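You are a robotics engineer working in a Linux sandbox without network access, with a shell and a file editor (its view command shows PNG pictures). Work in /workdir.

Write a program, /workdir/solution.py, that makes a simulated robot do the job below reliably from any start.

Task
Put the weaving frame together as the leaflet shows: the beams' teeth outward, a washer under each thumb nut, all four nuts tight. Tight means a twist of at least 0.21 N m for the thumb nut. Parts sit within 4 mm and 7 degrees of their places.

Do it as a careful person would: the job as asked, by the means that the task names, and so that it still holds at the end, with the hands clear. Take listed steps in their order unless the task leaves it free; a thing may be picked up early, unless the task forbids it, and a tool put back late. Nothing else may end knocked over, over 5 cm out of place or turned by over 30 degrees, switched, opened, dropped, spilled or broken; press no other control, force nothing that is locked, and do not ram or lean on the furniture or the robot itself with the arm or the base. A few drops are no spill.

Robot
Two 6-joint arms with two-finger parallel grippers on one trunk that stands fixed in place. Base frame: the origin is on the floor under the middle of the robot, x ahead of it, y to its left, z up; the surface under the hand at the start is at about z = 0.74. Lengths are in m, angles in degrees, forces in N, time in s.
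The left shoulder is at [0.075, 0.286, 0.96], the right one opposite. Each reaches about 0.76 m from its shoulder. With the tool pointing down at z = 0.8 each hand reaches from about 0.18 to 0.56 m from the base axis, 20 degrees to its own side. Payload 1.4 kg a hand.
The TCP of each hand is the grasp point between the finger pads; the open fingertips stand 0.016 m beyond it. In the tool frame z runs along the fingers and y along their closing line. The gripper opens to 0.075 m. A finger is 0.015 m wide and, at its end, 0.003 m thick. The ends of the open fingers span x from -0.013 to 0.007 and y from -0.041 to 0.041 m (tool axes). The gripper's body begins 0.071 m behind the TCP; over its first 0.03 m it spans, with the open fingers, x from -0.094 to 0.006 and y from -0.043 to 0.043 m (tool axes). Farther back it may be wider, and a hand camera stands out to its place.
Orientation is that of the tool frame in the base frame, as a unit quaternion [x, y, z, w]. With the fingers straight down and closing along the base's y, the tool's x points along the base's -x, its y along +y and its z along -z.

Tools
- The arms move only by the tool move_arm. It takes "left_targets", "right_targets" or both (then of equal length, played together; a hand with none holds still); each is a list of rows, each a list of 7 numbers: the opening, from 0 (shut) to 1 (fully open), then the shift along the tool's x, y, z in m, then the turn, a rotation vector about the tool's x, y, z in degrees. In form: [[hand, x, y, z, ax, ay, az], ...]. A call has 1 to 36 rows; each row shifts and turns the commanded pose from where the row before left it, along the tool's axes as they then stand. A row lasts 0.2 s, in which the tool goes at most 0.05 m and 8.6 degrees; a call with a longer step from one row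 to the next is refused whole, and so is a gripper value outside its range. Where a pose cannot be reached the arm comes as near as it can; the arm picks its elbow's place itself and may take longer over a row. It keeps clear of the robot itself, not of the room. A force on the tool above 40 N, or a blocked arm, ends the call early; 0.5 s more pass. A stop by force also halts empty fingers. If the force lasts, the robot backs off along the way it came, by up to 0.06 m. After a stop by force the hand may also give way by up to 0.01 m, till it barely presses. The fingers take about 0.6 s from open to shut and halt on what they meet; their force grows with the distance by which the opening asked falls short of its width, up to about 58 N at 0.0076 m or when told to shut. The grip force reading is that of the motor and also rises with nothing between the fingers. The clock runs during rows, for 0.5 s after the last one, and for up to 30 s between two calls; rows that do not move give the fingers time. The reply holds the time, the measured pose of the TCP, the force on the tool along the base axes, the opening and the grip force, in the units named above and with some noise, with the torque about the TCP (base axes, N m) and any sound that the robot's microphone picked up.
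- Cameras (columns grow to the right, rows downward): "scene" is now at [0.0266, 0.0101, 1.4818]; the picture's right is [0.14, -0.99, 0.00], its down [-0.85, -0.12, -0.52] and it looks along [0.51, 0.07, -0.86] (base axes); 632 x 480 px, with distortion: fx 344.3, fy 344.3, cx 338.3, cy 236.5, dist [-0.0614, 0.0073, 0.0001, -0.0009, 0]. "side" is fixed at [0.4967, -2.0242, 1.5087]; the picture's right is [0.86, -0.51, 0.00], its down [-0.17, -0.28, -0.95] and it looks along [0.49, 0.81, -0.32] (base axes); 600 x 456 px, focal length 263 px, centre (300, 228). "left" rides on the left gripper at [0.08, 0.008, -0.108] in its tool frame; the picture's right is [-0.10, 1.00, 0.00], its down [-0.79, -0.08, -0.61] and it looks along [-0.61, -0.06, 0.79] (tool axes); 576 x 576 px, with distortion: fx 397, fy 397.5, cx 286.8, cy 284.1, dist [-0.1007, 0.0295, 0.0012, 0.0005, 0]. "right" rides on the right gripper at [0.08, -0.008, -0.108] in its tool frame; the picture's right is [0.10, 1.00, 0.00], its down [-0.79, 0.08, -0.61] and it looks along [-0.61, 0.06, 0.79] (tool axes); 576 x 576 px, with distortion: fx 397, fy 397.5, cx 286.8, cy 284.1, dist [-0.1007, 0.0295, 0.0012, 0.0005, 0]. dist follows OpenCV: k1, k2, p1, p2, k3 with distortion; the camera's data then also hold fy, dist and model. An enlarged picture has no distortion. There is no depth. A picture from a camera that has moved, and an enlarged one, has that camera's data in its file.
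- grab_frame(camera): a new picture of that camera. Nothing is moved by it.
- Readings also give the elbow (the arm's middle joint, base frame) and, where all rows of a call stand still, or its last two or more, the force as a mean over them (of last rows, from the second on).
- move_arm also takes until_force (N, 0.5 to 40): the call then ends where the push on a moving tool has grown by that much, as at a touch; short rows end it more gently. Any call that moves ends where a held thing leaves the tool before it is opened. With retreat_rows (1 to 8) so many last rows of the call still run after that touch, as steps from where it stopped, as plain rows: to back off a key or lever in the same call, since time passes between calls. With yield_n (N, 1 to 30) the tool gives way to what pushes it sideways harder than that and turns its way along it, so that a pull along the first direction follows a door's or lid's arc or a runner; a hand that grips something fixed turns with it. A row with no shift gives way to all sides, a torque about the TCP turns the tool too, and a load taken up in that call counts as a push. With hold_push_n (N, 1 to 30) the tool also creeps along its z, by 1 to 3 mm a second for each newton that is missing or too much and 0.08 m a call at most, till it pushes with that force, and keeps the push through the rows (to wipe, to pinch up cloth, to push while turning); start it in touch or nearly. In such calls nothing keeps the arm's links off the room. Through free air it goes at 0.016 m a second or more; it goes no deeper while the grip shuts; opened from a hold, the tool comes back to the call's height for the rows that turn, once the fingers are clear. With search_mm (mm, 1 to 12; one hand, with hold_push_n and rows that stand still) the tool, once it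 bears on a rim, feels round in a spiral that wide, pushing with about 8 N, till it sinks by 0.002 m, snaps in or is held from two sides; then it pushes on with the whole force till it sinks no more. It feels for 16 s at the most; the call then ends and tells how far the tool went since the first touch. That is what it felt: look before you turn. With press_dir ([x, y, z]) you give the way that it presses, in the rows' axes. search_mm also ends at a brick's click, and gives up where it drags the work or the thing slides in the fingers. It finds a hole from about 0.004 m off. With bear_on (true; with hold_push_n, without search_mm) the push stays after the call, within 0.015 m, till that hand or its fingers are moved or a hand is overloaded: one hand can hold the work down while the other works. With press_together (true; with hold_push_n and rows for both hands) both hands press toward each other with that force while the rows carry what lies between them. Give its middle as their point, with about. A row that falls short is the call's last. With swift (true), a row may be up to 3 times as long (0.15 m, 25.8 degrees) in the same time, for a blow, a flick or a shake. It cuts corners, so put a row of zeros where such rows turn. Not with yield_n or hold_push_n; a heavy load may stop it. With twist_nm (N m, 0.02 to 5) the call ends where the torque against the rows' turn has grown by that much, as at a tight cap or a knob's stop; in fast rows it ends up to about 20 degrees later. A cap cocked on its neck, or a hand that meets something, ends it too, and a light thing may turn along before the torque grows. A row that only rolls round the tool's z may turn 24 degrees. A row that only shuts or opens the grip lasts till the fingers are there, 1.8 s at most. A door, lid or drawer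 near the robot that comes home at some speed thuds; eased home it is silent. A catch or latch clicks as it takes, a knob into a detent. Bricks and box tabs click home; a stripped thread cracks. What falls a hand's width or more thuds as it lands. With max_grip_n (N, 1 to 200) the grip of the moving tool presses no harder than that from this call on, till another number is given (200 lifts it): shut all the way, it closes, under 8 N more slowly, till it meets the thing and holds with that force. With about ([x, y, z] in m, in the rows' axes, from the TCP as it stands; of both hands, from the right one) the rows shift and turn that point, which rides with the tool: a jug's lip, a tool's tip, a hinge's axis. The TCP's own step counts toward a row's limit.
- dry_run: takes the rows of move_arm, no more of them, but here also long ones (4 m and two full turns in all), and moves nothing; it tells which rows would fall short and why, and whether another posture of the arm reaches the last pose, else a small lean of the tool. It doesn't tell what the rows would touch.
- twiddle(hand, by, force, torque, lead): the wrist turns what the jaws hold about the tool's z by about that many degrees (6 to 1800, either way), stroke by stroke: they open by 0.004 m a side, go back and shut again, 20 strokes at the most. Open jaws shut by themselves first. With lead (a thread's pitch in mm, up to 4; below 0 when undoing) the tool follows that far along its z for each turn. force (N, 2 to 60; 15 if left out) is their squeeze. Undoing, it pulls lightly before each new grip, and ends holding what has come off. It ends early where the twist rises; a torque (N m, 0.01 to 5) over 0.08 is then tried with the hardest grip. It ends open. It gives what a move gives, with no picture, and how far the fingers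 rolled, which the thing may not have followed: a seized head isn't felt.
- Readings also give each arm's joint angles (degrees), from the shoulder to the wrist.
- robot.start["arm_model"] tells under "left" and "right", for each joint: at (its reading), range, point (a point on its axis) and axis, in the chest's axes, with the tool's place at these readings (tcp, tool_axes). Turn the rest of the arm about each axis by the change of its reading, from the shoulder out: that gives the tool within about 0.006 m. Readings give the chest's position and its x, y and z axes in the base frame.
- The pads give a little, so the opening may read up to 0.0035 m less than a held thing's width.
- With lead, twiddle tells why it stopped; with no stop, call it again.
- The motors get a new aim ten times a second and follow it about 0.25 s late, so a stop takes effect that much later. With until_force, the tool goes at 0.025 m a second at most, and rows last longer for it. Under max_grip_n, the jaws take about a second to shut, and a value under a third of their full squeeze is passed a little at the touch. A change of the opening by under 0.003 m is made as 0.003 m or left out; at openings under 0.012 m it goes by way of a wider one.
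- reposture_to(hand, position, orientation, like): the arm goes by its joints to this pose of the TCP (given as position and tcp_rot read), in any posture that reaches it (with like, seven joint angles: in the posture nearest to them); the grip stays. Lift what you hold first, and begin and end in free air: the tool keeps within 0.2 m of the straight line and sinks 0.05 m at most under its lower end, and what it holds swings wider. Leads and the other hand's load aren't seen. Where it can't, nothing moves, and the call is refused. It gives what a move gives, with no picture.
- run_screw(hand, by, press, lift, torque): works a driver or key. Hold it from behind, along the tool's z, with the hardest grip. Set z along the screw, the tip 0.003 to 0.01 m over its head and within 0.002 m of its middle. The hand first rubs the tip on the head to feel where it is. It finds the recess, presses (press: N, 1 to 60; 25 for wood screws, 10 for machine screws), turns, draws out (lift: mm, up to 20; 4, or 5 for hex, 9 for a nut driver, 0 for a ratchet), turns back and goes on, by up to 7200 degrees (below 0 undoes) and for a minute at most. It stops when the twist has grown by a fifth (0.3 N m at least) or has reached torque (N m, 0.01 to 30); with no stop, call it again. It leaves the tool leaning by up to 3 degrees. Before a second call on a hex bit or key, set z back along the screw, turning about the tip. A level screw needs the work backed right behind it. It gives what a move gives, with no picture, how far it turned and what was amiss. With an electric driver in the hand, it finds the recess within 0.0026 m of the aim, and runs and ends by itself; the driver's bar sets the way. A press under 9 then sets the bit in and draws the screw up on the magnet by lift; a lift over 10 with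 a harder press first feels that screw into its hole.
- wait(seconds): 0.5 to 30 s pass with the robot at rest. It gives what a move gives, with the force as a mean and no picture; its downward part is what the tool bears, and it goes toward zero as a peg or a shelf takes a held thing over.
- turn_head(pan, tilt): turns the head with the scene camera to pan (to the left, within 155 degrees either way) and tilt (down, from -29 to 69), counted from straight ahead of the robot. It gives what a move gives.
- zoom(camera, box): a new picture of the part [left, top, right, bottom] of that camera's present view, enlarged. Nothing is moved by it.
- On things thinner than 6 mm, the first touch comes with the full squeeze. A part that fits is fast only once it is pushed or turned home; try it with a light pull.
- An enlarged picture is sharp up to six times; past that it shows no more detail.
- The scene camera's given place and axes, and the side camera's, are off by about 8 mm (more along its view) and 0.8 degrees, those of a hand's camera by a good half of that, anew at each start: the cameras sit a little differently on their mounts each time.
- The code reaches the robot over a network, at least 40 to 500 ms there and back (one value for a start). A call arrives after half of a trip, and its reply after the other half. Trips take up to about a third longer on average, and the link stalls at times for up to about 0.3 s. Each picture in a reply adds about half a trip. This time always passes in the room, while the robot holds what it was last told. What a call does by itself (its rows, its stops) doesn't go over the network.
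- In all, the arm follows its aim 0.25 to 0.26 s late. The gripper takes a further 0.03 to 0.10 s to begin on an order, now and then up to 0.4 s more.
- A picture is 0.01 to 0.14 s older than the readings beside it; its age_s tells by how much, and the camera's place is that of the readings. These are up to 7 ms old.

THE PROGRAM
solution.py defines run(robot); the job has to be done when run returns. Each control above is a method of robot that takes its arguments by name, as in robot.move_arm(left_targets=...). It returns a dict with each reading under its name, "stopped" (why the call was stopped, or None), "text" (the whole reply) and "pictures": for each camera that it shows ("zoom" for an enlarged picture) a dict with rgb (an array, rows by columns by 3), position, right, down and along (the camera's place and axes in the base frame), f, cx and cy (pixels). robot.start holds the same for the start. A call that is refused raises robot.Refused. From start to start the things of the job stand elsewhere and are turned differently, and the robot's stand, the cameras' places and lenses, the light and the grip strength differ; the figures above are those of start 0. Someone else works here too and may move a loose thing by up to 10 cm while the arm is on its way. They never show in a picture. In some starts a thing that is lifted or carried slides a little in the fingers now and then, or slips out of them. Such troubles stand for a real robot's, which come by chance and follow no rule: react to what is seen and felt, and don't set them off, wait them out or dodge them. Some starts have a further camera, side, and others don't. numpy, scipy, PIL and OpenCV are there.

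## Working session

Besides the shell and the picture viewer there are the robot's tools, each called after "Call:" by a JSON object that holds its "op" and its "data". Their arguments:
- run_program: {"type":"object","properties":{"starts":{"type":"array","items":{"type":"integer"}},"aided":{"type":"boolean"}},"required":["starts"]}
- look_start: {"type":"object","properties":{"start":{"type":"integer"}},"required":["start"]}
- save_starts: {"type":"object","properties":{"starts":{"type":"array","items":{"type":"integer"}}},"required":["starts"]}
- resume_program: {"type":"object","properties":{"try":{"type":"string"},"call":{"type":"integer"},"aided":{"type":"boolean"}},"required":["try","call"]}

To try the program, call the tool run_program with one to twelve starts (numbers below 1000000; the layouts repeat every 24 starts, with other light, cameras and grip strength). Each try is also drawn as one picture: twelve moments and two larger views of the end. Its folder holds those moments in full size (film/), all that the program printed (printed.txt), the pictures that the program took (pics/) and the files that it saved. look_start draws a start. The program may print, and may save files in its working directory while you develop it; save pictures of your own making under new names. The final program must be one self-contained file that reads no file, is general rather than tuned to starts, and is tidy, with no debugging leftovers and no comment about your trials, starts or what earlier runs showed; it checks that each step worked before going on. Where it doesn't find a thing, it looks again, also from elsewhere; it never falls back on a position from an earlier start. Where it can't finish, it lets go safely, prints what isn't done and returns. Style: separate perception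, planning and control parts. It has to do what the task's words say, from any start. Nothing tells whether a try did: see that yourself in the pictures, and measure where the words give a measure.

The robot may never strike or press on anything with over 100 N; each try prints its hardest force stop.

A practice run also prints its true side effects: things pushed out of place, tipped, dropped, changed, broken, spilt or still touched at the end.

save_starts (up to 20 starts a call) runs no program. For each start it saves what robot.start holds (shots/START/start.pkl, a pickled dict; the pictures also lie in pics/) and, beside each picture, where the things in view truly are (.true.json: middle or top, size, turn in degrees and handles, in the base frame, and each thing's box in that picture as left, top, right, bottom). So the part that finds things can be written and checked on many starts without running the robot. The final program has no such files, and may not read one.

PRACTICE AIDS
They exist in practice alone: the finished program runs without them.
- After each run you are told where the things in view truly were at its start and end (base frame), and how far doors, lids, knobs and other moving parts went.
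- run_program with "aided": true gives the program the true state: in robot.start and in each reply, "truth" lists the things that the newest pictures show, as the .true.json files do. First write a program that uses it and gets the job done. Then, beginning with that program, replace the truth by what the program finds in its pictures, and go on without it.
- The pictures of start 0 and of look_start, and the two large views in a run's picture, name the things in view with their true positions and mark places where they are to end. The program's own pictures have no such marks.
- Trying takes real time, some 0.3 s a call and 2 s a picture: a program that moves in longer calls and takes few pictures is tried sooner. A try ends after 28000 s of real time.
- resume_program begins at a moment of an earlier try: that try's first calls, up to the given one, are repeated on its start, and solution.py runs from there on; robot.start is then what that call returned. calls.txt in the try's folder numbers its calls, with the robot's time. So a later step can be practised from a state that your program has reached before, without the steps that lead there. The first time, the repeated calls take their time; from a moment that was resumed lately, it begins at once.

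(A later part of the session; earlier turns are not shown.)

```bash
cd /workdir && cat src/32_finding.py src/34_tracking.py
```

```text
# ======================================================================================
# Perception: finding the board and the parts
# ======================================================================================
SURE, LIKELY, STILL_THERE = 0.85, 0.6, 0.45   # marks of a fit


def level_grid(T, half_x, half_y, cell):
    """Points of the plane z = 0 of a frame, as an array (x, y, 3)."""
    x, y = np.meshgrid(np.arange(-half_x, half_x + 1e-9, cell), np.arange(-half_y, half_y + 1e-9, cell), indexing="ij")
    return apply(T, np.stack([x, y, 0 * x], -1))


def find_board(picture):
    """The board's rough pose: the rectangle of its size that is lighter than its surroundings all round."""
    cell, band = 0.005, 3
    half = np.round(BOARD_HALF / cell).astype(int)
    best = (12.0, None)
    for yaw in range(-30, 31, 2):
        origin = frame((0.5, 0, BOARD_TOP)) @ turn(EZ, yaw)
        points = level_grid(origin, 0.45, 0.85, cell)
        red = picture.shows(picture.read_pose, points)[..., 0]
        rises = []
        for axis, size in ((0, (2 * half[1], band)), (1, (band, 2 * half[0]))):
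            strip = cv2.blur(red, size)
            rises += [np.roll(strip, side * (half[axis] - 2), axis) - np.roll(strip, side * (half[axis] + 2), axis)
                      for side in (-1, 1)]
        score = (np.min(rises, 0) + np.mean(rises, 0))[half[0]:-half[0], half[1]:-half[1]] / 2
        if score.max() > best[0]:
            x, y = np.unravel_index(score.argmax(), score.shape) + half
            best = (score.max(), frame(points[x, y], origin[:3, :3]))
    return best[1]


def set_white(picture, camera, board, scenery=()):
    """Takes the board's colour in this picture as its white, if enough of the board shows."""
    points = level_grid(board, 0.15, 0.41, 0.008).reshape(-1, 3)
    colours = picture.shows(camera, points[None])[0]
    lit = np.flatnonzero((colours[:, 0] > 90) & (colours[:, 2] < colours[:, 1]))
    lit = lit[~hidden(apply(inverse(camera), points[lit]), scenery)]
    plain = lit[colours[lit].max(1) < 250]
    if len(plain) > 30:
        tint = np.median(colours[plain] / colours[plain, 1:2], 0)
        picture.white = tint * np.median(colours[lit, 2]) / tint[2]


def mark_of(part, kind, picture):
    """How well a fitted part agrees with the picture in edges and colour: about 1 if it is really there."""
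    if part.count < 10 or not len(part.rim):
        return 0.0
    colour = picture.likeness(picture.colours(part.rim[None]), kind.colours).mean()
    return float(part.support * (0.6 + 0.8 * colour) / kind.contrast)


def attitudes(kind, any_tilt):
    """Rotations to try for a part: the ways it can lie, at all headings, or else all tilts."""
    period = 360 if kind.axis is None and len(kind.spins) == 1 else 180
    if not any_tilt:
        step = min(15.0, math.degrees(5 * MM / kind.shape.radius))
        if kind.axis is not None and kind.axis @ EZ:
            return [turn(EZ, yaw)[:3, :3] for yaw in (0, 15)]
        return [(turn(EZ, yaw) @ rest)[:3, :3] for rest in kind.rests
                for yaw in np.arange(0, period if rest[2, 2] ** 2 > 0.5 else 360, step)]
    small = kind.shape.radius < 0.05
    tilts = np.arange(18, 180 if kind.axis is None else 91, 18) if small else (9, 18, 28)
    rolls = np.arange(0, period, 18 if small else 4) if kind.axis is None or not small else [0]
    return [(turn((math.cos(a), math.sin(a), 0), tilt) @ turn(EZ, roll))[:3, :3] for tilt in tilts for roll in rolls
            for a in np.linspace(0, 2 * math.pi, 4 + int(16 * math.sin(math.radians(tilt))), endpoint=False)]


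class Finder:
    """Finds parts in one picture whose camera pose is known."""

    def __init__(self, picture, camera, board, screens=()):
        self.picture, self.camera, self.board, self.screens = picture, camera, board, list(screens)
        self.back = inverse(camera)
        ahead = picture.meets(camera, np.array([picture.width, picture.height]) / 2, BOARD_TOP)[0]
        scale = picture.focal[0] / apply(self.back, ahead)[2]
        self.relief = Relief(picture, max(1, int(round(1.3 * MM * scale))))
        self.cell = self.relief.step / scale
        self.scenery, self.terrain = [], None

    def find(self, kind, wanted, known, guesses):
        """Up to `wanted` more parts of a kind; guesses are poses to try first, as (pose, lies flat)."""
        known, found = list(known), []
        self.take_in(known)
        likeness = self.picture.likeness(self.relief.small, kind.colours)

        def accept(candidates, least):
            for mark, body in sorted(candidates, key=lambda item: -item[0]):
                if mark > least and len(found) < wanted and not any(overlap(body, other) for other in known + found):
                    found.append(body)
            self.take_in(known + found)

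        doubtful = [self.judge(kind, pose, level, 1.5) for pose, level in guesses]
        accept(doubtful, SURE)
        for any_tilt in (False, True):
            tried = []
            while len(found) < wanted and len(tried) < wanted + (1 if any_tilt else 4):
                fresh = [seed for seed in self.seeds(kind, found + known)
                         if all(np.linalg.norm(seed - old) > 8 * self.relief.step for old in tried)]
                if not fresh:
                    break
                tried.append(fresh[0])
                doubtful += self.search(kind, fresh[0], likeness, any_tilt)
                accept(doubtful, SURE)
        accept(doubtful, LIKELY)
        return found

    def take_in(self, bodies):
        self.scenery = self.screens + [(b.kind.shape, self.back @ b.pose, -0.1 * MM) for b in [self.board] + bodies]
        self.terrain = Terrain().with_bodies([self.board] + bodies).grown(-Terrain.CELL)

    def seeds(self, kind, bodies):
        """Pixels where the kind's colour gathers on or near the board, away from the known bodies."""
        likeness = self.picture.likeness(self.relief.small, kind.colours[:1])
        free = np.ones(likeness.shape, np.uint8)
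        for body in bodies:
            for solid in body.kind.shape.solids:
                outline = self.picture.project(apply(self.back @ body.pose, solid.corners)) / self.relief.step
                cv2.fillConvexPoly(free, cv2.convexHull(outline.astype(np.int32)), 0)
        radius = kind.shape.radius / self.cell
        mass = cv2.GaussianBlur(likeness * cv2.erode(free, np.ones((3, 3))), (0, 0), radius * 0.45)
        peaks = np.argwhere((mass == cv2.dilate(mass, np.ones((int(radius) | 1,) * 2))) & (mass > 0.06))
        if not len(peaks):
            return []
        pixels = (peaks[:, ::-1] + 0.5) * self.relief.step
        spots = apply(inverse(self.board.pose), self.picture.meets(self.camera, pixels, BOARD_TOP + 0.01))
        off = np.linalg.norm(np.maximum(np.abs(spots[:, :2]) - BOARD_HALF, 0), axis=1)
        rank = mass[tuple(peaks.T)] / (1 + (off / 0.04) ** 2)
        return [pixels[i] for i in np.argsort(-rank) if off[i] < 0.16]

    def search(self, kind, seed, likeness, any_tilt):
        """The best few fits of a part near a pixel, as (mark, body)."""
        span = kind.shape.radius * 0.6 / self.cell + 3
        shifts = shifts_within(span, 1 if span < 14 else 2)
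        middle = self.picture.meets(self.camera, seed, BOARD_TOP + 0.012)[0]
        rough = []
        for R in attitudes(kind, any_tilt):
            pose = frame(middle - R @ kind.shape.centre, R)
            trace = Trace(self.picture, kind.shape, self.back @ pose, [], (3 + span / 12) * self.relief.step)
            if trace.outline.sum() > 5:
                inner, outer = (self.relief.sums(likeness[None], np.zeros(len(rim), int), rim, np.ones(len(rim)), shifts)
                                for rim in (trace.beside(k * self.relief.step) for k in (-2, 3)))
                scores = self.relief.match([trace], shifts) + 0.25 * (inner - 0.5 * outer)
                moved = self.picture.meets(self.camera, seed + shifts[scores.argmax()] * self.relief.step, middle[2])
                rough.append((scores.max(), shifted(pose, moved[0] - middle)))
        rough.sort(key=lambda item: -item[0])
        fitted = [self.refine(kind, pose, spread_of(4, 9), []) for _, pose in rough[:12 if any_tilt else 5]]
        fitted.sort(key=lambda item: -item[0])
        return [result for _, unknown in fitted[:2] for result in self.settle(kind, unknown.pose)]

    def refine(self, kind, pose, spread, scenery):
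        part = Unknown(pose, spread, [(kind.shape, np.eye(4))])
        Fit(self.picture, Unknown(self.camera), np.eye(4), [part], scenery, 3).run(rounds(6) * 2)
        whole = Trace(self.picture, kind.shape, self.back @ part.pose, [], 3).weight.sum()
        return mark_of(part, kind, self.picture) * min(1.0, 0.6 + 0.6 * part.count / max(whole, 1)), part

    def judge(self, kind, pose, level, leeway_mm):
        spread = lying_spread(leeway_mm, 3) if level else spread_of(leeway_mm, 4)
        mark, part = self.refine(kind, pose, spread, self.scenery)
        body = Body(kind, part.pose, level)
        if not level:
            sight = unit(body.middle - self.camera[:3, 3]) * 6 * MM
            body.spread[:3, :3] += np.outer(sight, sight)
        return mark, body

    def settle(self, kind, pose):
        """A part's fits when it is slid along the line of sight until it rests on something."""
        axis = EZ if kind.axis is None else kind.axis
        ups = np.array([(rest @ spin)[2, :3] for rest in kind.rests for spin in kind.spins])
        up = ups[(ups @ pose[2, :3]).argmax()]
        if kind.axis is not None and not axis @ EZ:
            up = unit(pose[2, :3] - axis * (pose[2, :3] @ axis))
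        middle = apply(pose, kind.shape.centre)
        lean = angle_between(pose[:3, :3] @ up, EZ)
        tries = [(pose, False)] if lean > 2.5 else []
        if lean < 10:
            tries.append((turned_about(pose, middle, aligning(pose[:3, :3] @ up, EZ)), True))
        results = []
        for pose, level in tries:
            under = Terrain.underside(kind.shape, pose)
            under = under[np.argsort(under[:, 2])][::max(1, len(under) // 600)]
            slides = unit(middle - self.camera[:3, 3]) * np.arange(-70, 40, 0.5)[:, None] * MM
            gaps = self.terrain.clearance(under + slides[:, None])
            for i in np.flatnonzero((gaps[:-1] > 0) & (gaps[1:] <= 0) & (gaps[:-1] < 2 * MM))[-2:]:
                mark, body = self.judge(kind, shifted(pose, slides[i] - EZ * gaps[i]), level, 1)
                results.append((mark + 0.06 * level, body))
        return results


def overlap(one, other):
    """Whether two bodies would be inside each other."""
    if np.linalg.norm(one.middle - other.middle) > one.kind.shape.radius + other.kind.shape.radius:
        return False
    if one.kind is other.kind:
        return np.linalg.norm(one.middle - other.middle) < 0.015
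    return other.kind.shape.distance(apply(inverse(other.pose), one.middle[None]))[0] < -5 * MM
# ======================================================================================
# Perception: keeping the scene and the hands up to date
# ======================================================================================
class Setback(Exception):
    """A step has not worked out; the scene has to be looked over again."""


def obstacles(picture, camera, scene):
    """A height map of what stands beside and behind the board: wherever the bench's own colour is hidden."""
    terrain = Terrain()
    cells = np.stack(np.mgrid[0:Terrain.SIZE[0]:2, 0:Terrain.SIZE[1]:2], -1) * Terrain.CELL + Terrain.CORNER
    points = np.insert(cells, 2, BENCH_TOP, axis=2)
    local = apply(inverse(scene.board.pose), points)
    beyond = (np.abs(local[..., :2]) - BOARD_HALF).max(-1)
    logs = np.log(picture.shows(camera, points) + 3)
    tint = logs[..., [0, 2]] - logs[..., 1:2]
    bench = np.median(tint[(beyond > 0.01) & (beyond < 0.03)], 0)
    hidden_bench = (np.linalg.norm(tint - bench, axis=2) > 0.17) & (beyond > 0.012) & (local[..., 0] > -0.12)
    for part in scene.parts:
        outline = picture.meets(camera, picture.project(apply(inverse(camera) @ part.pose, part.kind.shape.corners)), BENCH_TOP)
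        hull = cv2.convexHull(((outline[:, 1::-1] - Terrain.CORNER[::-1]) / Terrain.CELL / 2).astype(np.int32))
        hidden_bench &= cv2.fillConvexPoly(np.ones(beyond.shape, np.uint8), hull, 0) > 0
    taken = cv2.morphologyEx(hidden_bench.astype(np.uint8), cv2.MORPH_OPEN, np.ones((7, 7))) > 0
    behind = (local[..., 0] > BOARD_HALF[0]) & (np.abs(local[..., 1]) < BOARD_HALF[1]) | (local[..., 0] > 0.3)
    inward = cv2.distanceTransform(taken.astype(np.uint8), cv2.DIST_L2, 3) * 2 * Terrain.CELL
    heights = BENCH_TOP + taken * np.where(behind, 0.36, np.clip(0.04 + inward, 0.062, 0.11))
    heights[(cells[..., 0] < 0.12) & (np.abs(cells[..., 1]) < 0.17)] = 1.3   # the robot's own trunk
    terrain.heights[:] = np.kron(heights, np.ones((2, 2)))
    return terrain


def finger_mount(pictures, mount):
    """The hand camera's pose in the tool frame, corrected by where the open fingertips show in its pictures."""
    lens = pictures[0]
    grey = np.sort([picture.smooth.max(2) for picture in pictures], axis=0)[-2]
    tips = np.array([[5.5, -38.8, 16], [5.5, 38.8, 16]]) * MM
    roots = np.array([[0, -42, -40], [0, 42, -40]]) * MM
    back, rays = inverse(mount), []
    for tip, root in zip(tips, roots):
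        expected, neck, inside = lens.project(apply(back, [tip, tip * [1, 1.05, 0], root]))
        ahead = unit(expected - neck)
        across = np.array([ahead[1], -ahead[0]])
        along, aside = np.arange(-70, 50, 0.2), np.arange(-50, 50, 0.2)
        grid = expected + along[:, None, None] * ahead + aside[:, None] * across
        patch = cv2.remap(grey, grid.astype(np.float32), None, cv2.INTER_LINEAR)
        level = (np.percentile(patch, 5) + np.percentile(patch, 80)) / 2
        labels = cv2.connectedComponents((patch < level).astype(np.uint8))[1]
        finger = labels == np.bincount(labels[0], labels[0] > 0).argmax()
        end = np.flatnonzero(finger.any(1)).max()
        section = aside[finger[max(end - 14, 0)]]
        if end > len(along) - 5 or not 5 < np.ptp(section) < 14:
            return None
        rays.append(unit(lens.rays(expected + along[end] * ahead + section.mean() * across)[0]) @ mount[:3, :3].T)
    planes = [np.eye(3) - np.outer(ray, ray) for ray in rays]
    position = np.linalg.solve(sum(planes), sum(plane @ tip for plane, tip in zip(planes, tips)))
    return frame(position, mount[:3, :3]) if np.linalg.norm(position - mount[:3, 3]) < 0.025 else None


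class Eyes:
    """Takes pictures and brings the scene and the arms' calibration up to date with them."""
    TILE = np.array([158, 120])

    def __init__(self, robot, scene):
        self.robot, self.scene = robot, scene

    def picture(self, camera, box=None):
        if box is None:
            return self.robot.grab_frame(camera=camera)["pictures"][camera]
        return self.robot.zoom(camera=camera, box=[int(edge) for edge in box])["pictures"]["zoom"]

    def find_board(self):
        """Turns the head to the board and fixes the board's pose, which all else is measured against."""
        for pan, tilt in ((8, 57), (35, 55), (-25, 55), (8, 40)):
            self.robot.turn_head(pan=pan, tilt=tilt)
            picture = Picture(self.picture("scene"))
            rough = find_board(picture)
            for pose in () if rough is None else (rough, rough @ turn(EZ, 180)):
                board = Unknown(pose, lying_spread(20, 2), [(BOARD.shape, np.eye(4))])
                viewer = Unknown(picture.read_pose, spread_of(9, 0.8))
                Fit(picture, viewer, np.eye(4), [board], spacing=3).run(rounds(12))
                if board.support > 0.42:
                    self.scene.board = Body(BOARD, board.pose)
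                    self.robot.turn_head(pan=heading(board.pose[:3, 3] - viewer.pose[:3, 3]), tilt=57)
                    return
        raise Setback("the board is not in sight")

    def survey(self):
        """Finds the base and all loose parts with the scene camera."""
        scene = self.scene
        whole = Picture(self.picture("scene"))
        board = Unknown(scene.board.pose, None, [(BOARD.shape, np.eye(4))])
        viewer = Unknown(whole.read_pose, spread_of(12, 1))
        Fit(whole, viewer, np.eye(4), [board], spacing=3).run(rounds(20))
        region = level_grid(scene.board.pose @ at(10), 0.23, 0.55, 0.01).reshape(-1, 3)
        pixels = whole.project(apply(inverse(viewer.pose), region))
        low, high = np.maximum(pixels.min(0), 0), np.minimum(pixels.max(0), [whole.width, whole.height])
        counts = np.ceil((high - low - 8) / (self.TILE - 8)).astype(int)
        corners = itertools.product(*(np.linspace(a, b, n) for a, b, n in zip(low, high - self.TILE, counts)))
        close = mosaic([self.picture("scene", np.r_[corner, corner + self.TILE]) for corner in corners])
        Fit(close, viewer, np.eye(4), [board]).run(rounds(12))
        if board.support < 0.35:
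            scene.board = None
            raise Setback("the board does not show where it was")
        set_white(close, viewer.pose, scene.board.pose)
        finder = Finder(close, viewer.pose, scene.board)
        self.find_base(finder)
        for part in scene.seated(BLOCK) + scene.seated(BAR) + scene.seated(COMB):   # nothing holds these down
            part.set_loose()
        earlier = scene.loose()
        scene.parts = [part for part in scene.parts if part not in earlier]
        self.find_parts(finder, earlier)
        scene.surroundings = obstacles(whole, viewer.pose, scene)

    def find_base(self, finder):
        scene = self.scene
        guess = scene.board.pose @ BASE.holders[0] if scene.base is None else scene.base.pose
        finder.take_in(scene.seated())
        mark, base = finder.judge(BASE, guess, True, 2)
        found = [base] if mark > SURE else finder.find(BASE, 1, [], [(guess, True)])
        if not found:
            raise Setback("the base is not in sight")
        scene.base = scene.base or found[0]
        scene.base.local, scene.base.spread = found[0].local, found[0].spread

    def find_parts(self, finder, earlier=(), kinds=(BEAM, COMB, BAR, BLOCK, NUT, WASHER)):
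        """Adds to the scene the missing parts that a finder can see."""
        scene = self.scene
        for kind in kinds:
            guesses = [(scene.place_pose(kind, place) @ at(z=kind.thread / MM), True) for place in scene.vacant(kind)]
            guesses += [(part.pose, part.level) for part in earlier if part.kind is kind]
            guesses += [(scene.board.pose @ holder, True) for holder in kind.holders]
            if scene.missing(kind):
                for part in finder.find(kind, scene.missing(kind), [scene.base] + scene.parts, guesses):
                    scene.parts.append(part)
                    scene.seat(part)

    def screens(self, arm, camera):
        """What hides the bench from a hand's camera: the hands, and what this one holds."""
        screens = [(arm.shape, inverse(arm.mount), 2.5 * MM)]
        screens.append((arm.partner.shape, inverse(camera) @ arm.partner.pose, 6 * MM))
        if arm.load is not None:
            screens.append((arm.load.kind.shape, inverse(arm.mount) @ arm.load.local, 1.5 * MM))
        return screens

    def look(self, arm, focus=None, pressing=False):
        """Takes a picture with a hand's camera and goes over it."""
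        return self.go_over(arm, Picture(self.picture(arm.side)), focus, pressing)

    def go_over(self, arm, picture, focus=None, pressing=False):
        """Updates the hand, its load and the things in its picture; returns the focus's mark.

        A hand that presses on something bends, so the arm's calibration does not learn from it.
        """
        scene = self.scene
        tool, spread = arm.calibration.estimate()
        spread = spread + spread_of(2, 0.5) * pressing
        bodies = [scene.board, scene.base] + scene.loose() + [p for p in scene.seated() if p is focus]
        bodies = [b for b in bodies if b in (scene.board, scene.base)
                  or picture.may_show(b.kind.shape, inverse(tool @ arm.mount) @ b.pose)]

        def prepared(start):
            things = [Unknown(b.pose, self.leeway(b, b is focus), [(b.kind.shape, np.eye(4))]) for b in bodies]
            things[1].pieces += [(p.kind.shape, p.local) for p in scene.seated() if p is not focus]
            viewer = Unknown(tool, spread)
            viewer.pose = start
            return Fit(picture, viewer, arm.mount, things, self.screens(arm, start @ arm.mount))

        doubt = 3 * picture.focal[0] / 0.17 * math.sqrt(np.trace(spread[:3, :3]) / 3 + (0.8 * MM) ** 2)
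        fit = prepared(tool).run(rounds(doubt + picture.focal[0] / 60))
        if doubt > 25 or fit.viewer.support < 0.33:
            starts = prepared(tool).sweep(min(max(2 * doubt, 40), 130))[:3]
            fit = max([fit] + [prepared(start).run(rounds(14)) for start in starts], key=lambda f: f.viewer.support)
        if fit.viewer.support < 0.25 and fit.viewer.count > 40:
            raise Setback(f"the {arm.side} hand's picture does not match the scene")
        if fit.things[1].count > 120 and fit.things[1].presence < 0.4:
            raise Setback("the base is not where it was")
        if not pressing:
            arm.calibration.learn(fit.viewer.pose, fit.viewer.spread)
        arm.bend = step_between(arm.calibration.estimate()[0], fit.viewer.pose)
        camera = fit.viewer.pose @ arm.mount
        picture.white = arm.lens.white
        covers = [(b.kind.shape, inverse(camera) @ b.pose, 2 * MM) for b in bodies + scene.seated()]
        set_white(picture, camera, scene.board.pose, fit.screens + covers[1:])
        arm.lens.white, arm.view = picture.white, picture
        marks = {}
        for body, thing in zip(bodies[1:], fit.things[1:]):
            marks[body] = thing.presence
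            if thing.presence > (STILL_THERE if body is focus else LIKELY):
                body.put(thing.pose, body.carrier)
                body.spread = thing.spread
        if arm.load is not None:
            marks[arm.load] = self.fit_load(arm, picture, camera)
        return marks.get(focus, 0.0)

    @staticmethod
    def leeway(body, in_focus):
        """The covariance that a body's pose starts a fit with."""
        if body.kind is BOARD:
            return None
        shift = 3 if body.kind is BAR else 1 if in_focus else 0.2
        turning = math.degrees(shift * MM / body.kind.shape.radius)
        return body.spread + (lying_spread if body.level else spread_of)(shift, turning)

    def fit_load(self, arm, picture, camera):
        """Updates how the load sits in the fingers, where it may have slid; returns its mark."""
        load, scene = arm.load, self.scene
        screens = [(arm.shape, inverse(arm.mount), 0.8 * MM)]
        screens += [(b.kind.shape, inverse(camera) @ b.pose, -0.2 * MM) for b in [scene.board, scene.base] + scene.seated()]
        shape, back = load.kind.shape, inverse(arm.mount)

        def fitted(start, spread):
            part = Unknown(load.local, spread, [(shape, np.eye(4))])
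            part.pose = start
            Fit(picture, Unknown(np.eye(4)), arm.mount, [part], screens, 3).run(rounds(7))
            return part

        pivot = EZ * 0.012
        falling, swinging = np.r_[arm.pose[2, :3] * [1, 0, 1], 0, 0, 0], np.r_[np.cross(EY, load.local[:3, 3] - pivot), EY]
        sliding = np.array([falling * 4 * MM, np.r_[EZ, 0, 0, 0] * 1.5 * MM, swinging * 0.2])
        sliding = sliding.T @ sliding
        part = fitted(load.local, load.spread + sliding * 0.003 + spread_of(0.05, 0.2))
        relief, rough = Relief(picture, 2), []
        shifts = np.array(list(itertools.product((-1, 0, 1), range(-16, 17))), np.int32)
        for tilt in np.arange(-6, 7) * 2.2 * MM / shape.radius:
            pose = turned_about(load.local, pivot, EY * tilt)
            trace = Trace(picture, shape, back @ pose, screens + [(shape, back @ pose, -0.1 * MM)], 4)
            if len(trace):
                scores = relief.match([trace], shifts)
                slide = shifts[scores.argmax(), 1] * relief.step / picture.focal[1] * apply(back, pivot)[2]
                rough.append((scores.max(), shifted(pose, arm.mount[:3, 1] * [slide, 0, slide])))
        for _, pose in sorted(rough, key=lambda item: -item[0])[:3]:
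            slid = fitted(pose, load.spread + sliding + spread_of(0.4, 1))
            if slid.presence > part.presence + 0.1:
                part = slid
        if part.presence > STILL_THERE:
            load.local, load.spread = part.pose, part.spread
        return part.presence

    def finder(self, arm):
        """A finder for a hand's last picture."""
        camera = arm.pose @ arm.mount
        return Finder(arm.view, camera, self.scene.board, self.screens(arm, camera))

    def find_again(self, arm, part):
        """Searches a hand's last picture for a loose part that is not as it was thought to be; True if it shows."""
        scene, finder = self.scene, self.finder(arm)
        others = [scene.base] + [p for p in scene.loose() + scene.seated() if p is not part]
        found = finder.find(part.kind, 1, others, [(part.pose, part.level)])
        for body in found:
            part.local, part.level, part.spread = body.local, body.level, body.spread
        return bool(found)
```

```bash
cd /workdir && cat src/40_kinematics.py src/50_planning.py
```

```text
# ======================================================================================
# The arms' kinematics
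# ======================================================================================
class Linkage:
    """Closed-form kinematics of one arm: a swivel, three pitch joints, a wrist yaw and a roll."""

    def __init__(self, model, chest):
        point = np.array(model["point"], float) + chest
        self.swivel = np.r_[point[0, :2], point[1, 2]]
        self.offset = np.linalg.norm(point[1] - self.swivel)
        upper, fore = point[3] - point[1], point[4] - point[3]
        self.upper, self.fore = np.linalg.norm(upper), np.linalg.norm(fore)
        self.straight = model["at"][3] - angle_between(upper, fore)
        axes = np.array(model["tool_axes"], float).T
        wrist = point[6] + axes[:, 2] * (axes[:, 2] @ (point[5] - point[6]))
        self.link = np.linalg.norm(wrist - point[4])
        self.wrist = axes.T @ (wrist - chest - model["tcp"])
        self.limits = np.array(model["range"], float)[[0, 1, 3, 4, 5, 6]]
        self.limits[0], self.limits[4] = (-140, 140), self.limits[4] - 90

    def solve(self, poses):
        """For tool poses (n, 4, 4): joint angles in degrees, and each joint's point and axis."""
        R = poses[:, :3, :3]
        wrist = poses[:, :3, 3] + R @ self.wrist
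        out = wrist - self.swivel
        azimuth = np.arctan2(out[:, 1], out[:, 0])
        radial = np.c_[np.cos(azimuth), np.sin(azimuth), 0 * azimuth]
        across = np.cross(EZ, radial)
        z = R[:, :, 2]
        pitch = np.arctan2((z * radial).sum(1), -z[:, 2])
        yaw = np.arcsin(np.clip((z * across).sum(1), -1, 1))
        forward = np.hypot(out[:, 0], out[:, 1]) - self.offset - self.link * np.sin(pitch)
        rise = out[:, 2] + self.link * np.cos(pitch)
        cosine = (forward ** 2 + rise ** 2 - self.upper ** 2 - self.fore ** 2) / (2 * self.upper * self.fore)
        bend = np.arccos(np.clip(cosine, -1, 1))
        lean = np.arctan2(forward, rise) - np.arctan2(self.fore * np.sin(bend), self.upper + self.fore * np.cos(bend))
        yaw_axis = radial * np.cos(pitch)[:, None] + EZ * np.sin(pitch)[:, None]
        roll = np.arctan2((R[:, :, 1] * yaw_axis).sum(1), -(R[:, :, 0] * yaw_axis).sum(1))
        angles = np.degrees(np.c_[azimuth, lean, bend, math.pi - pitch - lean - bend, yaw, roll])
        angles[:, 2:4] += self.straight, -self.straight
        shoulder = self.swivel + radial * self.offset
        elbow = shoulder + self.upper * (radial * np.sin(lean)[:, None] + EZ * np.cos(lean)[:, None])
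        knuckle = shoulder + radial * forward[:, None] + EZ * rise[:, None]
        points = np.stack([self.swivel + 0 * shoulder, shoulder, elbow, knuckle, wrist, wrist], 1)
        axes = np.stack([EZ + 0 * across, across, across, across, yaw_axis, z], 1)
        return angles, points, axes

    def angles(self, pose):
        return self.solve(pose[None])[0][0]

    def pose(self, angles):
        """The tool pose at six joint angles."""
        azimuth, lean, bend, wrist, yaw, roll = np.radians(angles + np.array([0, 0, -1, 1, 0, 0]) * self.straight)
        radial = np.array([math.cos(azimuth), math.sin(azimuth), 0])
        across = np.cross(EZ, radial)
        upper, fore, link = (radial * math.sin(a) + EZ * math.cos(a) for a in np.cumsum([lean, bend, wrist]))
        centre = self.swivel + radial * self.offset + upper * self.upper + fore * self.fore + link * self.link
        z = link * math.cos(yaw) + across * math.sin(yaw)
        x = np.cross(across, link)
        R = np.c_[x, np.cross(z, x), z] @ rot(EZ * roll)
        return frame(centre - R @ self.wrist, R)

    def margin(self, poses):
        """How many degrees the joints keep from their limits, and the elbow from being nearly straight."""
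        angles = self.solve(np.asarray(poses).reshape(-1, 4, 4))[0]
        free = np.minimum(angles - self.limits[:, 0], self.limits[:, 1] - angles).min(1)
        return np.minimum(free, (angles[:, 2] - self.straight - 16) / 2)


class Calibration:
    """Learns from the hand camera's fixes how the true tool pose differs from the one that is read.

    The unknowns, in a Kalman filter: joint offsets, sag under gravity, play in the gears, the shoulder's
    and the tool's mounting, and a small local remainder that fades as the hand moves on.
    """
    PLAY = 0.12   # degrees
    MASS_CENTRE = np.array([-0.04, 0, -0.11])
    LOCAL = np.r_[[1.0 * MM] * 3, np.radians([0.2] * 3)]
    JITTER = np.r_[[0.15 * MM] * 3, np.radians([0.04] * 3)]

    def __init__(self, linkage):
        self.linkage = linkage
        self.values = np.r_[np.zeros(6), np.radians([0, 1.2, 2.5, 7, 10, 1.5, self.PLAY]), np.zeros(23)]
        self.spread = np.diag(np.r_[np.radians([2.5] * 6), np.radians([0, 1, 2, 5, 7, 2]),
                                    np.radians([0.04] + [0.06] * 5), [8 * MM] * 3, np.radians([0.5, 0.5, 1]),
                                    [1.5 * MM] * 3, np.radians([0.5] * 3), self.LOCAL] ** 2)
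        self.reading, self.slack = None, np.zeros(6)

    def slack_after(self, slack, start, end):
        """Where the gears stand within their play (-1 to 1) after a move between two readings."""
        return np.clip(slack + (self.linkage.angles(end) - self.linkage.angles(start)) / self.PLAY, -1, 1)

    def basis(self, reading, slack):
        """How each unknown shifts and turns the tool."""
        _, points, axes = (a[0] for a in self.linkage.solve(reading[None]))
        tcp, R = reading[:3, 3], reading[:3, :3]
        joints = np.c_[np.cross(axes, tcp - points), axes].T
        load = (np.cross(apply(reading, self.MASS_CENTRE) - points, -EZ) * axes).sum(1)
        shoulder = np.eye(6)
        shoulder[:3, 3:] = -skew(tcp - points[0])
        return np.c_[joints, joints * load, joints * -slack, shoulder, np.kron(np.eye(2), R), np.eye(6)]

    def follow(self, reading):
        """Takes note of a new reading."""
        if self.reading is not None:
            distance, angle = gap(self.reading, reading)
            if distance < 0.25 * MM and angle < 0.06:
                return
            self.slack = self.slack_after(self.slack, self.reading, reading)
            kept = np.r_[np.ones(30), np.full(6, math.exp(-distance / 0.25 - angle / 50))]
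            self.values *= kept
            self.spread *= np.outer(kept, kept)
            self.spread[30:, 30:] += np.diag((1 - kept[30:] ** 2) * self.LOCAL ** 2 + self.JITTER ** 2)
        self.reading = reading

    def estimate(self):
        """The true tool pose now, and its covariance."""
        F = self.basis(self.reading, self.slack)
        return nudged(self.reading, F @ self.values), F @ self.spread @ F.T

    def learn(self, pose, spread):
        """Takes in the tool pose and covariance that a picture has made of the estimate."""
        F = self.basis(self.reading, self.slack)
        before = F @ self.spread @ F.T
        gain = self.spread @ F.T @ np.linalg.inv(before)
        self.values += gain @ (step_between(self.reading, pose) - F @ self.values)
        self.spread -= gain @ (before - spread) @ gain.T

    def readings_for(self, poses):
        """What has to be read, one after the other, for the tool to be at these true poses."""
        readings, last, slack = [], self.reading, self.slack
        for pose in poses:
            reading = pose
            for _ in range(6):
                now = self.slack_after(slack, last, reading)
                error = self.basis(reading, now) @ self.values
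                reading = nudged(pose, -error)
            readings.append(reading)
            last, slack = reading, now
        return readings
# ======================================================================================
# Planning: grasps, stopovers for regrasping, and paths
# ======================================================================================
SPARE = 5 * MM   # between each open finger and a part


@functools.lru_cache(maxsize=None)
def hand_points(opening_mm):
    """Points all over the hand, in the tool frame: those of the fingers' ends, and the rest."""
    def cover(solid, spacing):
        axes = [np.linspace(a, b, int((b - a) / spacing) + 2) for a, b in zip(solid.corners.min(0), solid.corners.max(0))]
        grid = np.stack(np.meshgrid(*axes), -1).reshape(-1, 3)
        return grid[np.abs(solid.distance(grid) + spacing / 2) <= spacing / 2 + 1e-6]

    solids = gripper_shape(opening_mm).solids
    ends = [(a + (b - a) * share) for solid in solids[:2] for tip, neck in [solid.corners.reshape(2, 4, 3)]
            for side in (0, 1) for across in np.linspace(0, 1, 5) for share in (0, 0.08, 0.17, 0.28, 0.42, 0.6, 0.8)
            for a, b in [[face[side] + (face[side + 2] - face[side]) * across for face in (tip, neck)]]]
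    camera = [(82 + x, y, -113 + z) for x in (-15, 0, 15) for y in (-22, 0, 22) for z in (-15, 0, 15)]
    camera += [(x, 0, -108) for x in range(10, 70, 10)]
    rest = [cover(solid, 0.009) for solid in solids[2:4]] + [cover(solid, 0.018) for solid in solids[4:]]
    return np.array(ends), np.concatenate(rest + [s.corners for s in solids[2:]] + [np.array(camera) * MM])


def placed(poses, points):
    """Points (m, 3) of a frame, for each of its poses (n, 4, 4)."""
    return points @ poses[:, :3, :3].transpose(0, 2, 1) + poses[:, None, :3, 3]


def way_out(tool):
    """The direction in which a hand leaves a grasp: upward, between its fingers."""
    return unit(EZ - tool[:3, 1] * tool[2, 1])


class Move:
    """One carry: an arm takes a part with a grasp, to one of its places or else to a stopover."""

    def __init__(self, cost, arm, part, grasp, spin, place=None, stopover=None):
        self.cost, self.arm, self.part, self.place, self.stopover = cost, arm, part, place, stopover
        self.grasp, self.width = part.kind.spins[spin] @ part.kind.grasps[grasp], part.kind.widths[grasp]


class Slide:
    """One straight slide of a part over the top, with the fingertips hooked behind it; `hook` is in its frame."""
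    OPENING = 12 * MM

    def __init__(self, arm, part, hook, shift):
        self.arm, self.part, self.hook, self.shift = arm, part, hook, shift


def cost_of(move):
    return np.inf if move is None else move.cost


class Planner:
    """Plans for one part, among everything else on the bench."""
    REGRASP = 6.0   # the cost of a stopover

    def __init__(self, scene, arms, part, ignoring=(), adding=()):
        self.scene, self.arms, self.part, self.kind = scene, arms, part, part.kind
        self.others = [other for other in scene.loose() if other is not part and other not in ignoring]
        self.terrain = scene.terrain([part, *ignoring]).with_bodies(adding)
        self.tight, self.roomy, self.wide = (self.terrain.grown(m * MM) for m in (1.5, 4.5, 7.5))

    def costs(self, arm, tools, widths):
        """What each tool pose costs an arm: infinite if it is out of reach or the hand would hit something."""
        widths = np.broadcast_to(widths, len(tools))
        lean = np.degrees(np.arccos(np.clip(-tools[:, 2, 2], -1, 1)))
        slant = np.degrees(np.arcsin(np.minimum(np.abs(tools[:, 2, 1]), 1)))
        costs = np.where((lean < 57) & (slant < 36), (lean / 28) ** 2 + (slant / 16) ** 2, np.inf)
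        live = np.flatnonzero(np.isfinite(costs))
        above = tools[live]
        above[:, 2, 3] += 0.06
        margin = np.minimum(arm.linkage.margin(tools[live]), arm.linkage.margin(above) + 2)
        costs[live] += np.where(margin > 5, np.maximum(16 - margin, 0) / 5, np.inf)
        for miss in arm.misses:
            alike = np.einsum("nij,ij->n", tools[:, :3, :3], miss[:3, :3]) > 2.98
            costs += 2.0 * (alike & (np.linalg.norm(tools[:, :3, 3] - miss[:3, 3], axis=1) < 0.06))
        for width in np.unique(widths):
            live = np.flatnonzero(np.isfinite(costs) & (widths == width))
            ends, rest = hand_points(round((width + 2 * SPARE) / MM))
            ends = placed(tools[live], np.r_[ends, hand_points(round(width / MM))[0]])
            fits = self.tight.clearance(ends) > 0.3 * MM
            costs[live] += np.where(fits, 1.5 * (self.roomy.clearance(ends) < 0.3 * MM), np.inf)
            live = live[fits]
            room = self.wide.clearance(placed(tools[live], rest))
            sight = placed(tools[live], np.linspace((0.015, 0, -0.008), arm.mount[:3, 3], 24))
            costs[live] += np.where(room > 3 * MM, np.maximum(1 - room / 0.012, 0), np.inf)
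            costs[live] += 2.0 * (self.terrain.clearance(sight) < 0)
        return costs

    def options(self, poses):
        """For the part at each pose: the cost of each grasp for each arm (pose, arm, grasp), and its best spin."""
        kind = self.kind
        tools = np.array(poses)[:, None, None] @ kind.spins[:, None] @ kind.grasps
        widths = np.broadcast_to(kind.widths, tools.shape[:3]).ravel()
        costs = np.stack([self.costs(arm, tools.reshape(-1, 4, 4), widths).reshape(tools.shape[:3])
                          for arm in self.arms], 1)
        return costs.min(2), costs.argmin(2)

    def covered(self):
        """Whether something lies over the part."""
        inner = self.terrain.grown(-Terrain.CELL)
        return any((inner.heights[tuple(cells.T)] > top + 2 * MM).sum() > 3
                   for cells, _, top in Terrain.columns(self.kind.shape, self.part.pose)
                   if len(cells) and top.max() > self.part.middle[2])

    def stopovers(self, near, count=9):
        """Poses in which the part can lie free on the board, near a point, and a cost for each."""
        flat = (np.abs(self.terrain.heights - BOARD_TOP) < 0.3 * MM).astype(np.uint8)
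        free = cv2.distanceTransform((self.terrain.heights < BOARD_TOP + MM).astype(np.uint8), cv2.DIST_L2, 3) * Terrain.CELL
        inland = cv2.distanceTransform(flat, cv2.DIST_L2, 3) * Terrain.CELL
        cells = np.argwhere((inland > 0.02) & (free > 0.026))[::23]
        spots = cells * Terrain.CELL + Terrain.CORNER
        penalty = 2 * np.maximum(1 - np.minimum(free, inland + 0.015)[tuple(cells.T)] / 0.05, 0)
        penalty += 3 * np.linalg.norm(spots - near, axis=1)
        chosen = []
        for i in np.argsort(penalty):
            if len(chosen) < count and all(np.linalg.norm(spots[i] - spots[j]) > 0.05 for j in chosen):
                chosen.append(i)
        poses, costs = [], []
        for rest in self.kind.rests[:3]:
            period = 180 if len(self.kind.spins) > 1 and (rest[2, 2] > 0.5) else 360
            for yaw in [0] if self.kind in (WASHER, NUT) else range(0, period, 30):
                pose = self.scene.board.pose @ turn(EZ, yaw) @ rest
                pose = shifted(pose, np.r_[(0.4, 0) - apply(pose, self.kind.shape.centre)[:2], 0])
                under = Terrain.underside(self.kind.shape, pose)[::3]
                for i in chosen:
                    shift = np.r_[spots[i] - (0.4, 0), 0]
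                    on_board = self.terrain.height(under + shift) > BOARD_TOP - MM
                    if self.wide.height(under + shift).max() < BOARD_TOP + MM and on_board.mean() > 0.9:
                        poses.append(shifted(pose, shift))
                        costs.append(penalty[i] + 1.0 * (rest is not self.kind.rests[0]))
        return poses, np.array(costs)

    def place_free(self, place):
        """Whether no loose part lies in the way of a place."""
        goal = self.scene.place_pose(self.kind, place)
        return Terrain().with_bodies(self.others).clearance(Terrain.underside(self.kind.shape, goal)) > 0

    def to_place(self, places):
        """The first move of the cheapest way to one of these places, or None."""
        places = [place for place in places if self.place_free(place)]
        if not places or self.covered():
            return None
        (start,), (spins,) = self.options([self.part.pose])
        goals = self.options([self.scene.place_pose(self.kind, place) for place in places])[0]

        def move(totals, **where):
            index, arm, grasp = np.unravel_index(totals.argmin(), totals.shape)
            where = {name: choices[index] for name, choices in where.items()}
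            return Move(totals.min(), self.arms[arm], self.part, grasp, spins[arm, grasp], **where)

        best = move(start + goals, place=places)
        if best.cost > self.REGRASP + 1 and np.isfinite(start).any():
            poses, extra = self.stopovers((self.scene.base.middle[0] - 0.08, 0.0))
            if poses:
                stops = self.options(poses)[0].astype(np.float32)
                onward = (stops + goals.min(0)).min((1, 2)) + extra + self.REGRASP
                second = (stops + onward[:, None, None]).min(0)
                onward = np.minimum(onward, (stops + second).min((1, 2)) + extra + self.REGRASP)
                best = min(best, move(start + stops + onward[:, None, None], stopover=poses), key=lambda m: m.cost)
        return best if np.isfinite(best.cost) else None

    def aside(self, spots):
        """The cheapest move that takes the part away from some spots and from the frame, or None."""
        poses, extra = self.stopovers(self.part.middle[:2] - (0.12, 0), 16)
        if self.covered() or not poses:
            return None
        middles = placed(np.array(poses), self.kind.shape.centre[None])[:, 0]
        distances = np.linalg.norm(middles[:, None] - np.r_[spots, [self.part.middle]], axis=2).min(1)
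        outside = (np.abs(apply(inverse(self.scene.base.pose), middles)[:, :2]) - (0.088, 0.13)).max(1)
        extra = extra + np.where(distances > 0.05, 0.3 / distances, np.inf) + 50 * np.maximum(0.07 - outside, 0)
        (start,), (spins,) = self.options([self.part.pose])
        totals = start + self.options(poses)[0] + extra[:, None, None]
        index, arm, grasp = np.unravel_index(totals.argmin(), totals.shape)
        move = Move(totals.min(), self.arms[arm], self.part, grasp, spins[arm, grasp], stopover=poses[index])
        return move if np.isfinite(move.cost) else None

    def sliding(self):
        """The first leg of a slide toward where the part can be taken, or None.

        A part swivels before the fingertips, so it may pass where it seems a little too wide.
        """
        part, cell = self.part, 0.01
        shifts = level_grid(np.eye(4), 20 * cell, 20 * cell, cell)
        swept = Terrain.underside(self.kind.shape, part.pose)[::5] + shifts[:, :, None]
        drops = self.terrain.grown(-6 * MM).clearance(swept)
        effort = 0.25 + 1.0 * (self.terrain.clearance(swept) < -2 * MM) + 0.3 * (self.wide.clearance(swept) < -2 * MM)
        effort[(drops < -3 * MM) | (shifts[..., 0] + part.middle[0] < self.scene.board.pose[0, 3] - 0.13)] = np.inf
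        taking, tried = np.full(effort.shape, np.inf), np.isfinite(effort) & (np.indices(effort.shape) % 2 == 0).all(0)
        ends = [shifted(part.pose, shift - EZ * max(drop, 0)) for shift, drop in zip(shifts[tried], drops[tried])]
        taking[tried] = 2 * self.options(ends)[0].min((1, 2)) if ends else np.inf
        left = taking
        for _ in range(50):
            left = np.minimum(taking, minimum_filter(left, 3) + effort)
        legs = []
        for end in np.argwhere(np.isfinite(left)):
            length = np.linalg.norm(end - 20)
            if 1.5 < length < 13:
                passed = np.round(np.linspace((20, 20), end, 2 * int(length))[2:]).astype(int)
                legs.append((left[tuple(end)] + 0.7 * length * effort[tuple(passed.T)].mean(), shifts[tuple(end)]))
        best = (np.inf, None)
        for total, shift in sorted(legs, key=lambda leg: leg[0])[:0 if self.covered() else 120:3]:
            if total < best[0] - 3:
                tools, widths = self.hooks(unit(shift)), Slide.OPENING - 2 * SPARE
                for arm in self.arms:
                    costs = total + 3 * np.abs(tools[:, :3, 1] @ unit(shift)) + np.max(
                        [self.costs(arm, frame(shift * share) @ tools, widths) for share in (0, 0.33, 0.67, 1)], 0)
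                    if costs.min() < best[0]:
                        best = (costs.min(), Slide(arm, part, inverse(part.pose) @ tools[costs.argmin()], shift))
        return best[1]

    def hooks(self, direction):
        """Tool poses with the fingertips just behind the part, for a slide in some direction."""
        part, ends = self.part, hand_points(round(Slide.OPENING / MM))[0]
        tools = np.array([spin @ turn(EX, slant) @ pose for spin in about(EZ, 15) for slant in (-24, -12, 0, 12, 24)
                          for pose, _ in pinch((0, 0, 0), 0, LEANS[2:], bite=0.1)])
        height = 0.75 * part.middle[2] + 0.25 * apply(part.pose, self.kind.shape.corners)[:, 2].max()
        tools[:, :3, 3] += np.r_[part.middle[:2], height] - EZ * placed(tools, ends)[..., 2].min(1)[:, None]
        outline, touching = Terrain().with_bodies([part]).grown(3 * MM), np.arange(len(tools))
        while len(touching := touching[outline.clearance(placed(tools[touching], ends)) < -0.1 * MM]):
            tools[touching, :3, 3] -= direction * 1.5 * MM
        return tools

    def setting_down(self, arm, goals, width):
        """For the part as it sits in a hand: the cheapest of the poses that look like one of the goals, or None."""
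        poses = (np.array(goals)[:, None] @ self.kind.spins).reshape(-1, 4, 4)
        tools = poses @ inverse(arm.load.local)
        tools[:, 2, 3] += 1.5 * MM
        costs = self.costs(arm, tools, width)
        return poses[costs.argmin()] if np.isfinite(costs.min()) else None


def next_move(scene, arms, kind):
    """The next carry toward filling a kind's places, if need be one that clears the way; None if there is none.

    Far places come first: a hand leans over the near ones to reach them.
    """
    places = scene.vacant(kind)
    places = [place for place in places if kind.places[place][0, 3] > max(kind.places[p][0, 3] for p in places) - MM]

    def cheapest(parts, ignoring=()):
        moves = [Planner(scene, arms, part, ignoring).to_place(places) for part in parts]
        return min(filter(None, moves), key=cost_of, default=None)

    best = cheapest(scene.loose(kind))
    ideal = cheapest(scene.loose(kind), scene.loose()) if cost_of(best) > Planner.REGRASP else best
    if cost_of(ideal) + Planner.REGRASP >= cost_of(best):
        return best
    spots = np.array([ideal.part.middle] + [scene.place_pose(kind, place)[:3, 3] for place in places])
    distances = {other: other.kind.shape.distance(apply(inverse(other.pose), spots)).min() for other in scene.loose()}
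    near = sorted((other for other in distances if other is not ideal.part and distances[other] < 0.16), key=distances.get)
    gains = {other: cost_of(cheapest([ideal.part], [other])) for other in near}
    for other in sorted(near, key=lambda other: round(min(gains[other], 99))):
        move = Planner(scene, arms, other).aside(spots) if best is None or gains[other] + Planner.REGRASP < best.cost else None
        if move:
            return move
    return best


def first_of(moves):
    return next(filter(None, moves), None)


def fetching(scene, arms, parts):
    """A slide that brings one of some parts, which no hand can take where it lies, toward where it can."""
    planners = (Planner(scene, arms, part) for part in parts)
    return first_of(planner.sliding() for planner in planners if not np.isfinite(planner.options([planner.part.pose])[0]).any())


def making_room(scene, arms):
    """A move for a loose block or nut that lies where the beams and nuts are going to shut it in, or None."""
    coming = [Body(kind, scene.place_pose(kind, place)) for kind in (BEAM, NUT) for place in scene.vacant(kind)]
    spots = np.array([body.middle for body in coming])
    for part in scene.loose(BLOCK) + scene.loose(NUT):
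        if np.linalg.norm(spots - part.middle, axis=1).min() < 0.085:
            now = Planner(scene, arms, part)
            before, after = (planner.options([part.pose])[0].min() for planner in (now, Planner(scene, arms, part, (), coming)))
            if after > min(before + 3, 99) and (move := now.aside(spots) or now.sliding()):
                return move
    return None


def room_between(arm, tools, partner_tools):
    """For each of an arm's tool poses, how far it stays from the other arm in all the poses of that one."""
    spheres = np.array([(0, 0, 0, 28), (-18, 0, -30, 38), (-45, 0, -82, 66), (40, 0, -108, 28), (82, 0, -113, 33),
                        (-44, 0, -150, 52)]) * MM

    def centres(arm, tools):
        joints = arm.linkage.solve(tools)[1]
        forearm = [joints[:, 2] + (joints[:, 3] - joints[:, 2]) * share for share in (0, 0.33, 0.67, 1)]
        return np.concatenate([placed(tools, spheres[:, :3]), np.stack(forearm + [joints[:, 4]], 1)], 1)

    radii = np.r_[spheres[:, 3], [0.055] * 5]
    apart = np.linalg.norm(centres(arm, tools)[:, None, :, None] - centres(arm.partner, partner_tools)[:, None], axis=-1)
    return (apart - radii - radii[:, None]).min((1, 2, 3))


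class Turning:
    """How a nut is run down: one arm turns it in strokes, while the other one presses on the base."""
    SPOTS = [(x, y, 36) for x in (-45, 0, 45) for y in (-110, 110)] + [(x, y, 20) for x in (-75, 75) for y in (-65, 0, 70)]

    def __init__(self, scene, arms, nut):
        planner, stud = Planner(scene, arms, nut), scene.place_pose(NUT, nut.place)
        headings = np.array(about(EZ, 15))
        grasps = headings @ NUT.grasps[:, None]
        touches = headings[::2] @ np.array([pose for pose, _ in pinch((0, 0, 0), 0, (0, 15, 30, 42), bite=0.1)])[:, None]
        holds = np.concatenate([at(*spot) @ touches.reshape(-1, 4, 4) for spot in self.SPOTS])
        levers = np.linalg.norm(holds[:, :2, 3] - NUT.places[nut.place][:2, 3], axis=1)
        self.cost = np.inf
        for arm in arms:
            tools, presses = stud @ grasps, scene.base.pose @ at(z=3) @ holds
            costs = planner.costs(arm, tools.reshape(-1, 4, 4), NUT.widths[0])
            holding = planner.costs(arm.partner, presses, 0.0) + (0.15 / levers) ** 2
            usable = np.flatnonzero(np.isfinite(holding) & (levers > 0.07))
            strokes = []
            for span, slowness in ((120, 0), (90, 0.5), (60, 1.5), (30, 5)):
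                covered = (np.arange(len(headings))[:, None] - np.arange(span // 15 + 1)) % len(headings)
                worst = costs.reshape(tools.shape[:2])[:, covered].max(2) + slowness
                strokes += [(worst[lean, first], span, lean, covered[first]) for lean, first in np.argwhere(np.isfinite(worst))]
            for cost, span, lean, covered in sorted(strokes, key=lambda stroke: stroke[0])[:12 if len(usable) else 0]:
                room = room_between(arm.partner, presses[usable], tools[lean, covered])
                totals = cost + holding[usable] + np.where(room > 0.02, np.maximum(0.07 - room, 0) / 0.015, np.inf)
                if totals.min() < self.cost:
                    self.cost, self.arm, self.span = totals.min(), arm, span
                    self.grasp, self.hold = grasps[lean, covered[0]], holds[usable[totals.argmin()]]


def path(arm, goal, terrain):
    """True tool poses that lead an arm to a goal, as low as the terrain allows; None if there is no way."""
    linkage, start = arm.linkage, arm.pose
    points = np.concatenate(hand_points(round(arm.grip / MM)))
    if arm.load is not None:
        points = np.r_[points, apply(inverse(start), Terrain.underside(arm.load.kind.shape, arm.load.pose)[::7])]
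    first, last = linkage.angles(start), linkage.angles(goal)
    drawn_in = [np.r_[angles[0], 10, 100, 68, 0, angles[5]] for angles in (first, (first + last) / 2, last)]
    for widened, vias in itertools.product(map(terrain.grown, (0.012, 0.006)), ([], drawn_in[1:2], drawn_in[::2])):
        poses = [start]
        for a, b in itertools.pairwise([first, *vias, last]):
            steps = int(np.abs(b - a).max() / 3.5) + 1
            poses += [linkage.pose(a + (b - a) * (i + 1) / steps) for i in range(steps)]
        poses = np.array(poses)
        lift = np.maximum(0.012 - widened.clearance(placed(poses, points)), 0)
        reach = np.arange(len(poses))
        poses[:, 2, 3] += np.array([lift[np.abs(reach - i) <= 3].max() for i in reach])
        room = room_between(arm, poses, arm.partner.pose[None])
        if (lift.max() < 0.13 and linkage.margin(poses).min() > min(0, linkage.margin(start)[0] - 1)
                and room.min() > min(0.01, room[0] - 0.005)):
            return [poses[0], *poses, poses[-1], goal]
    return None
```

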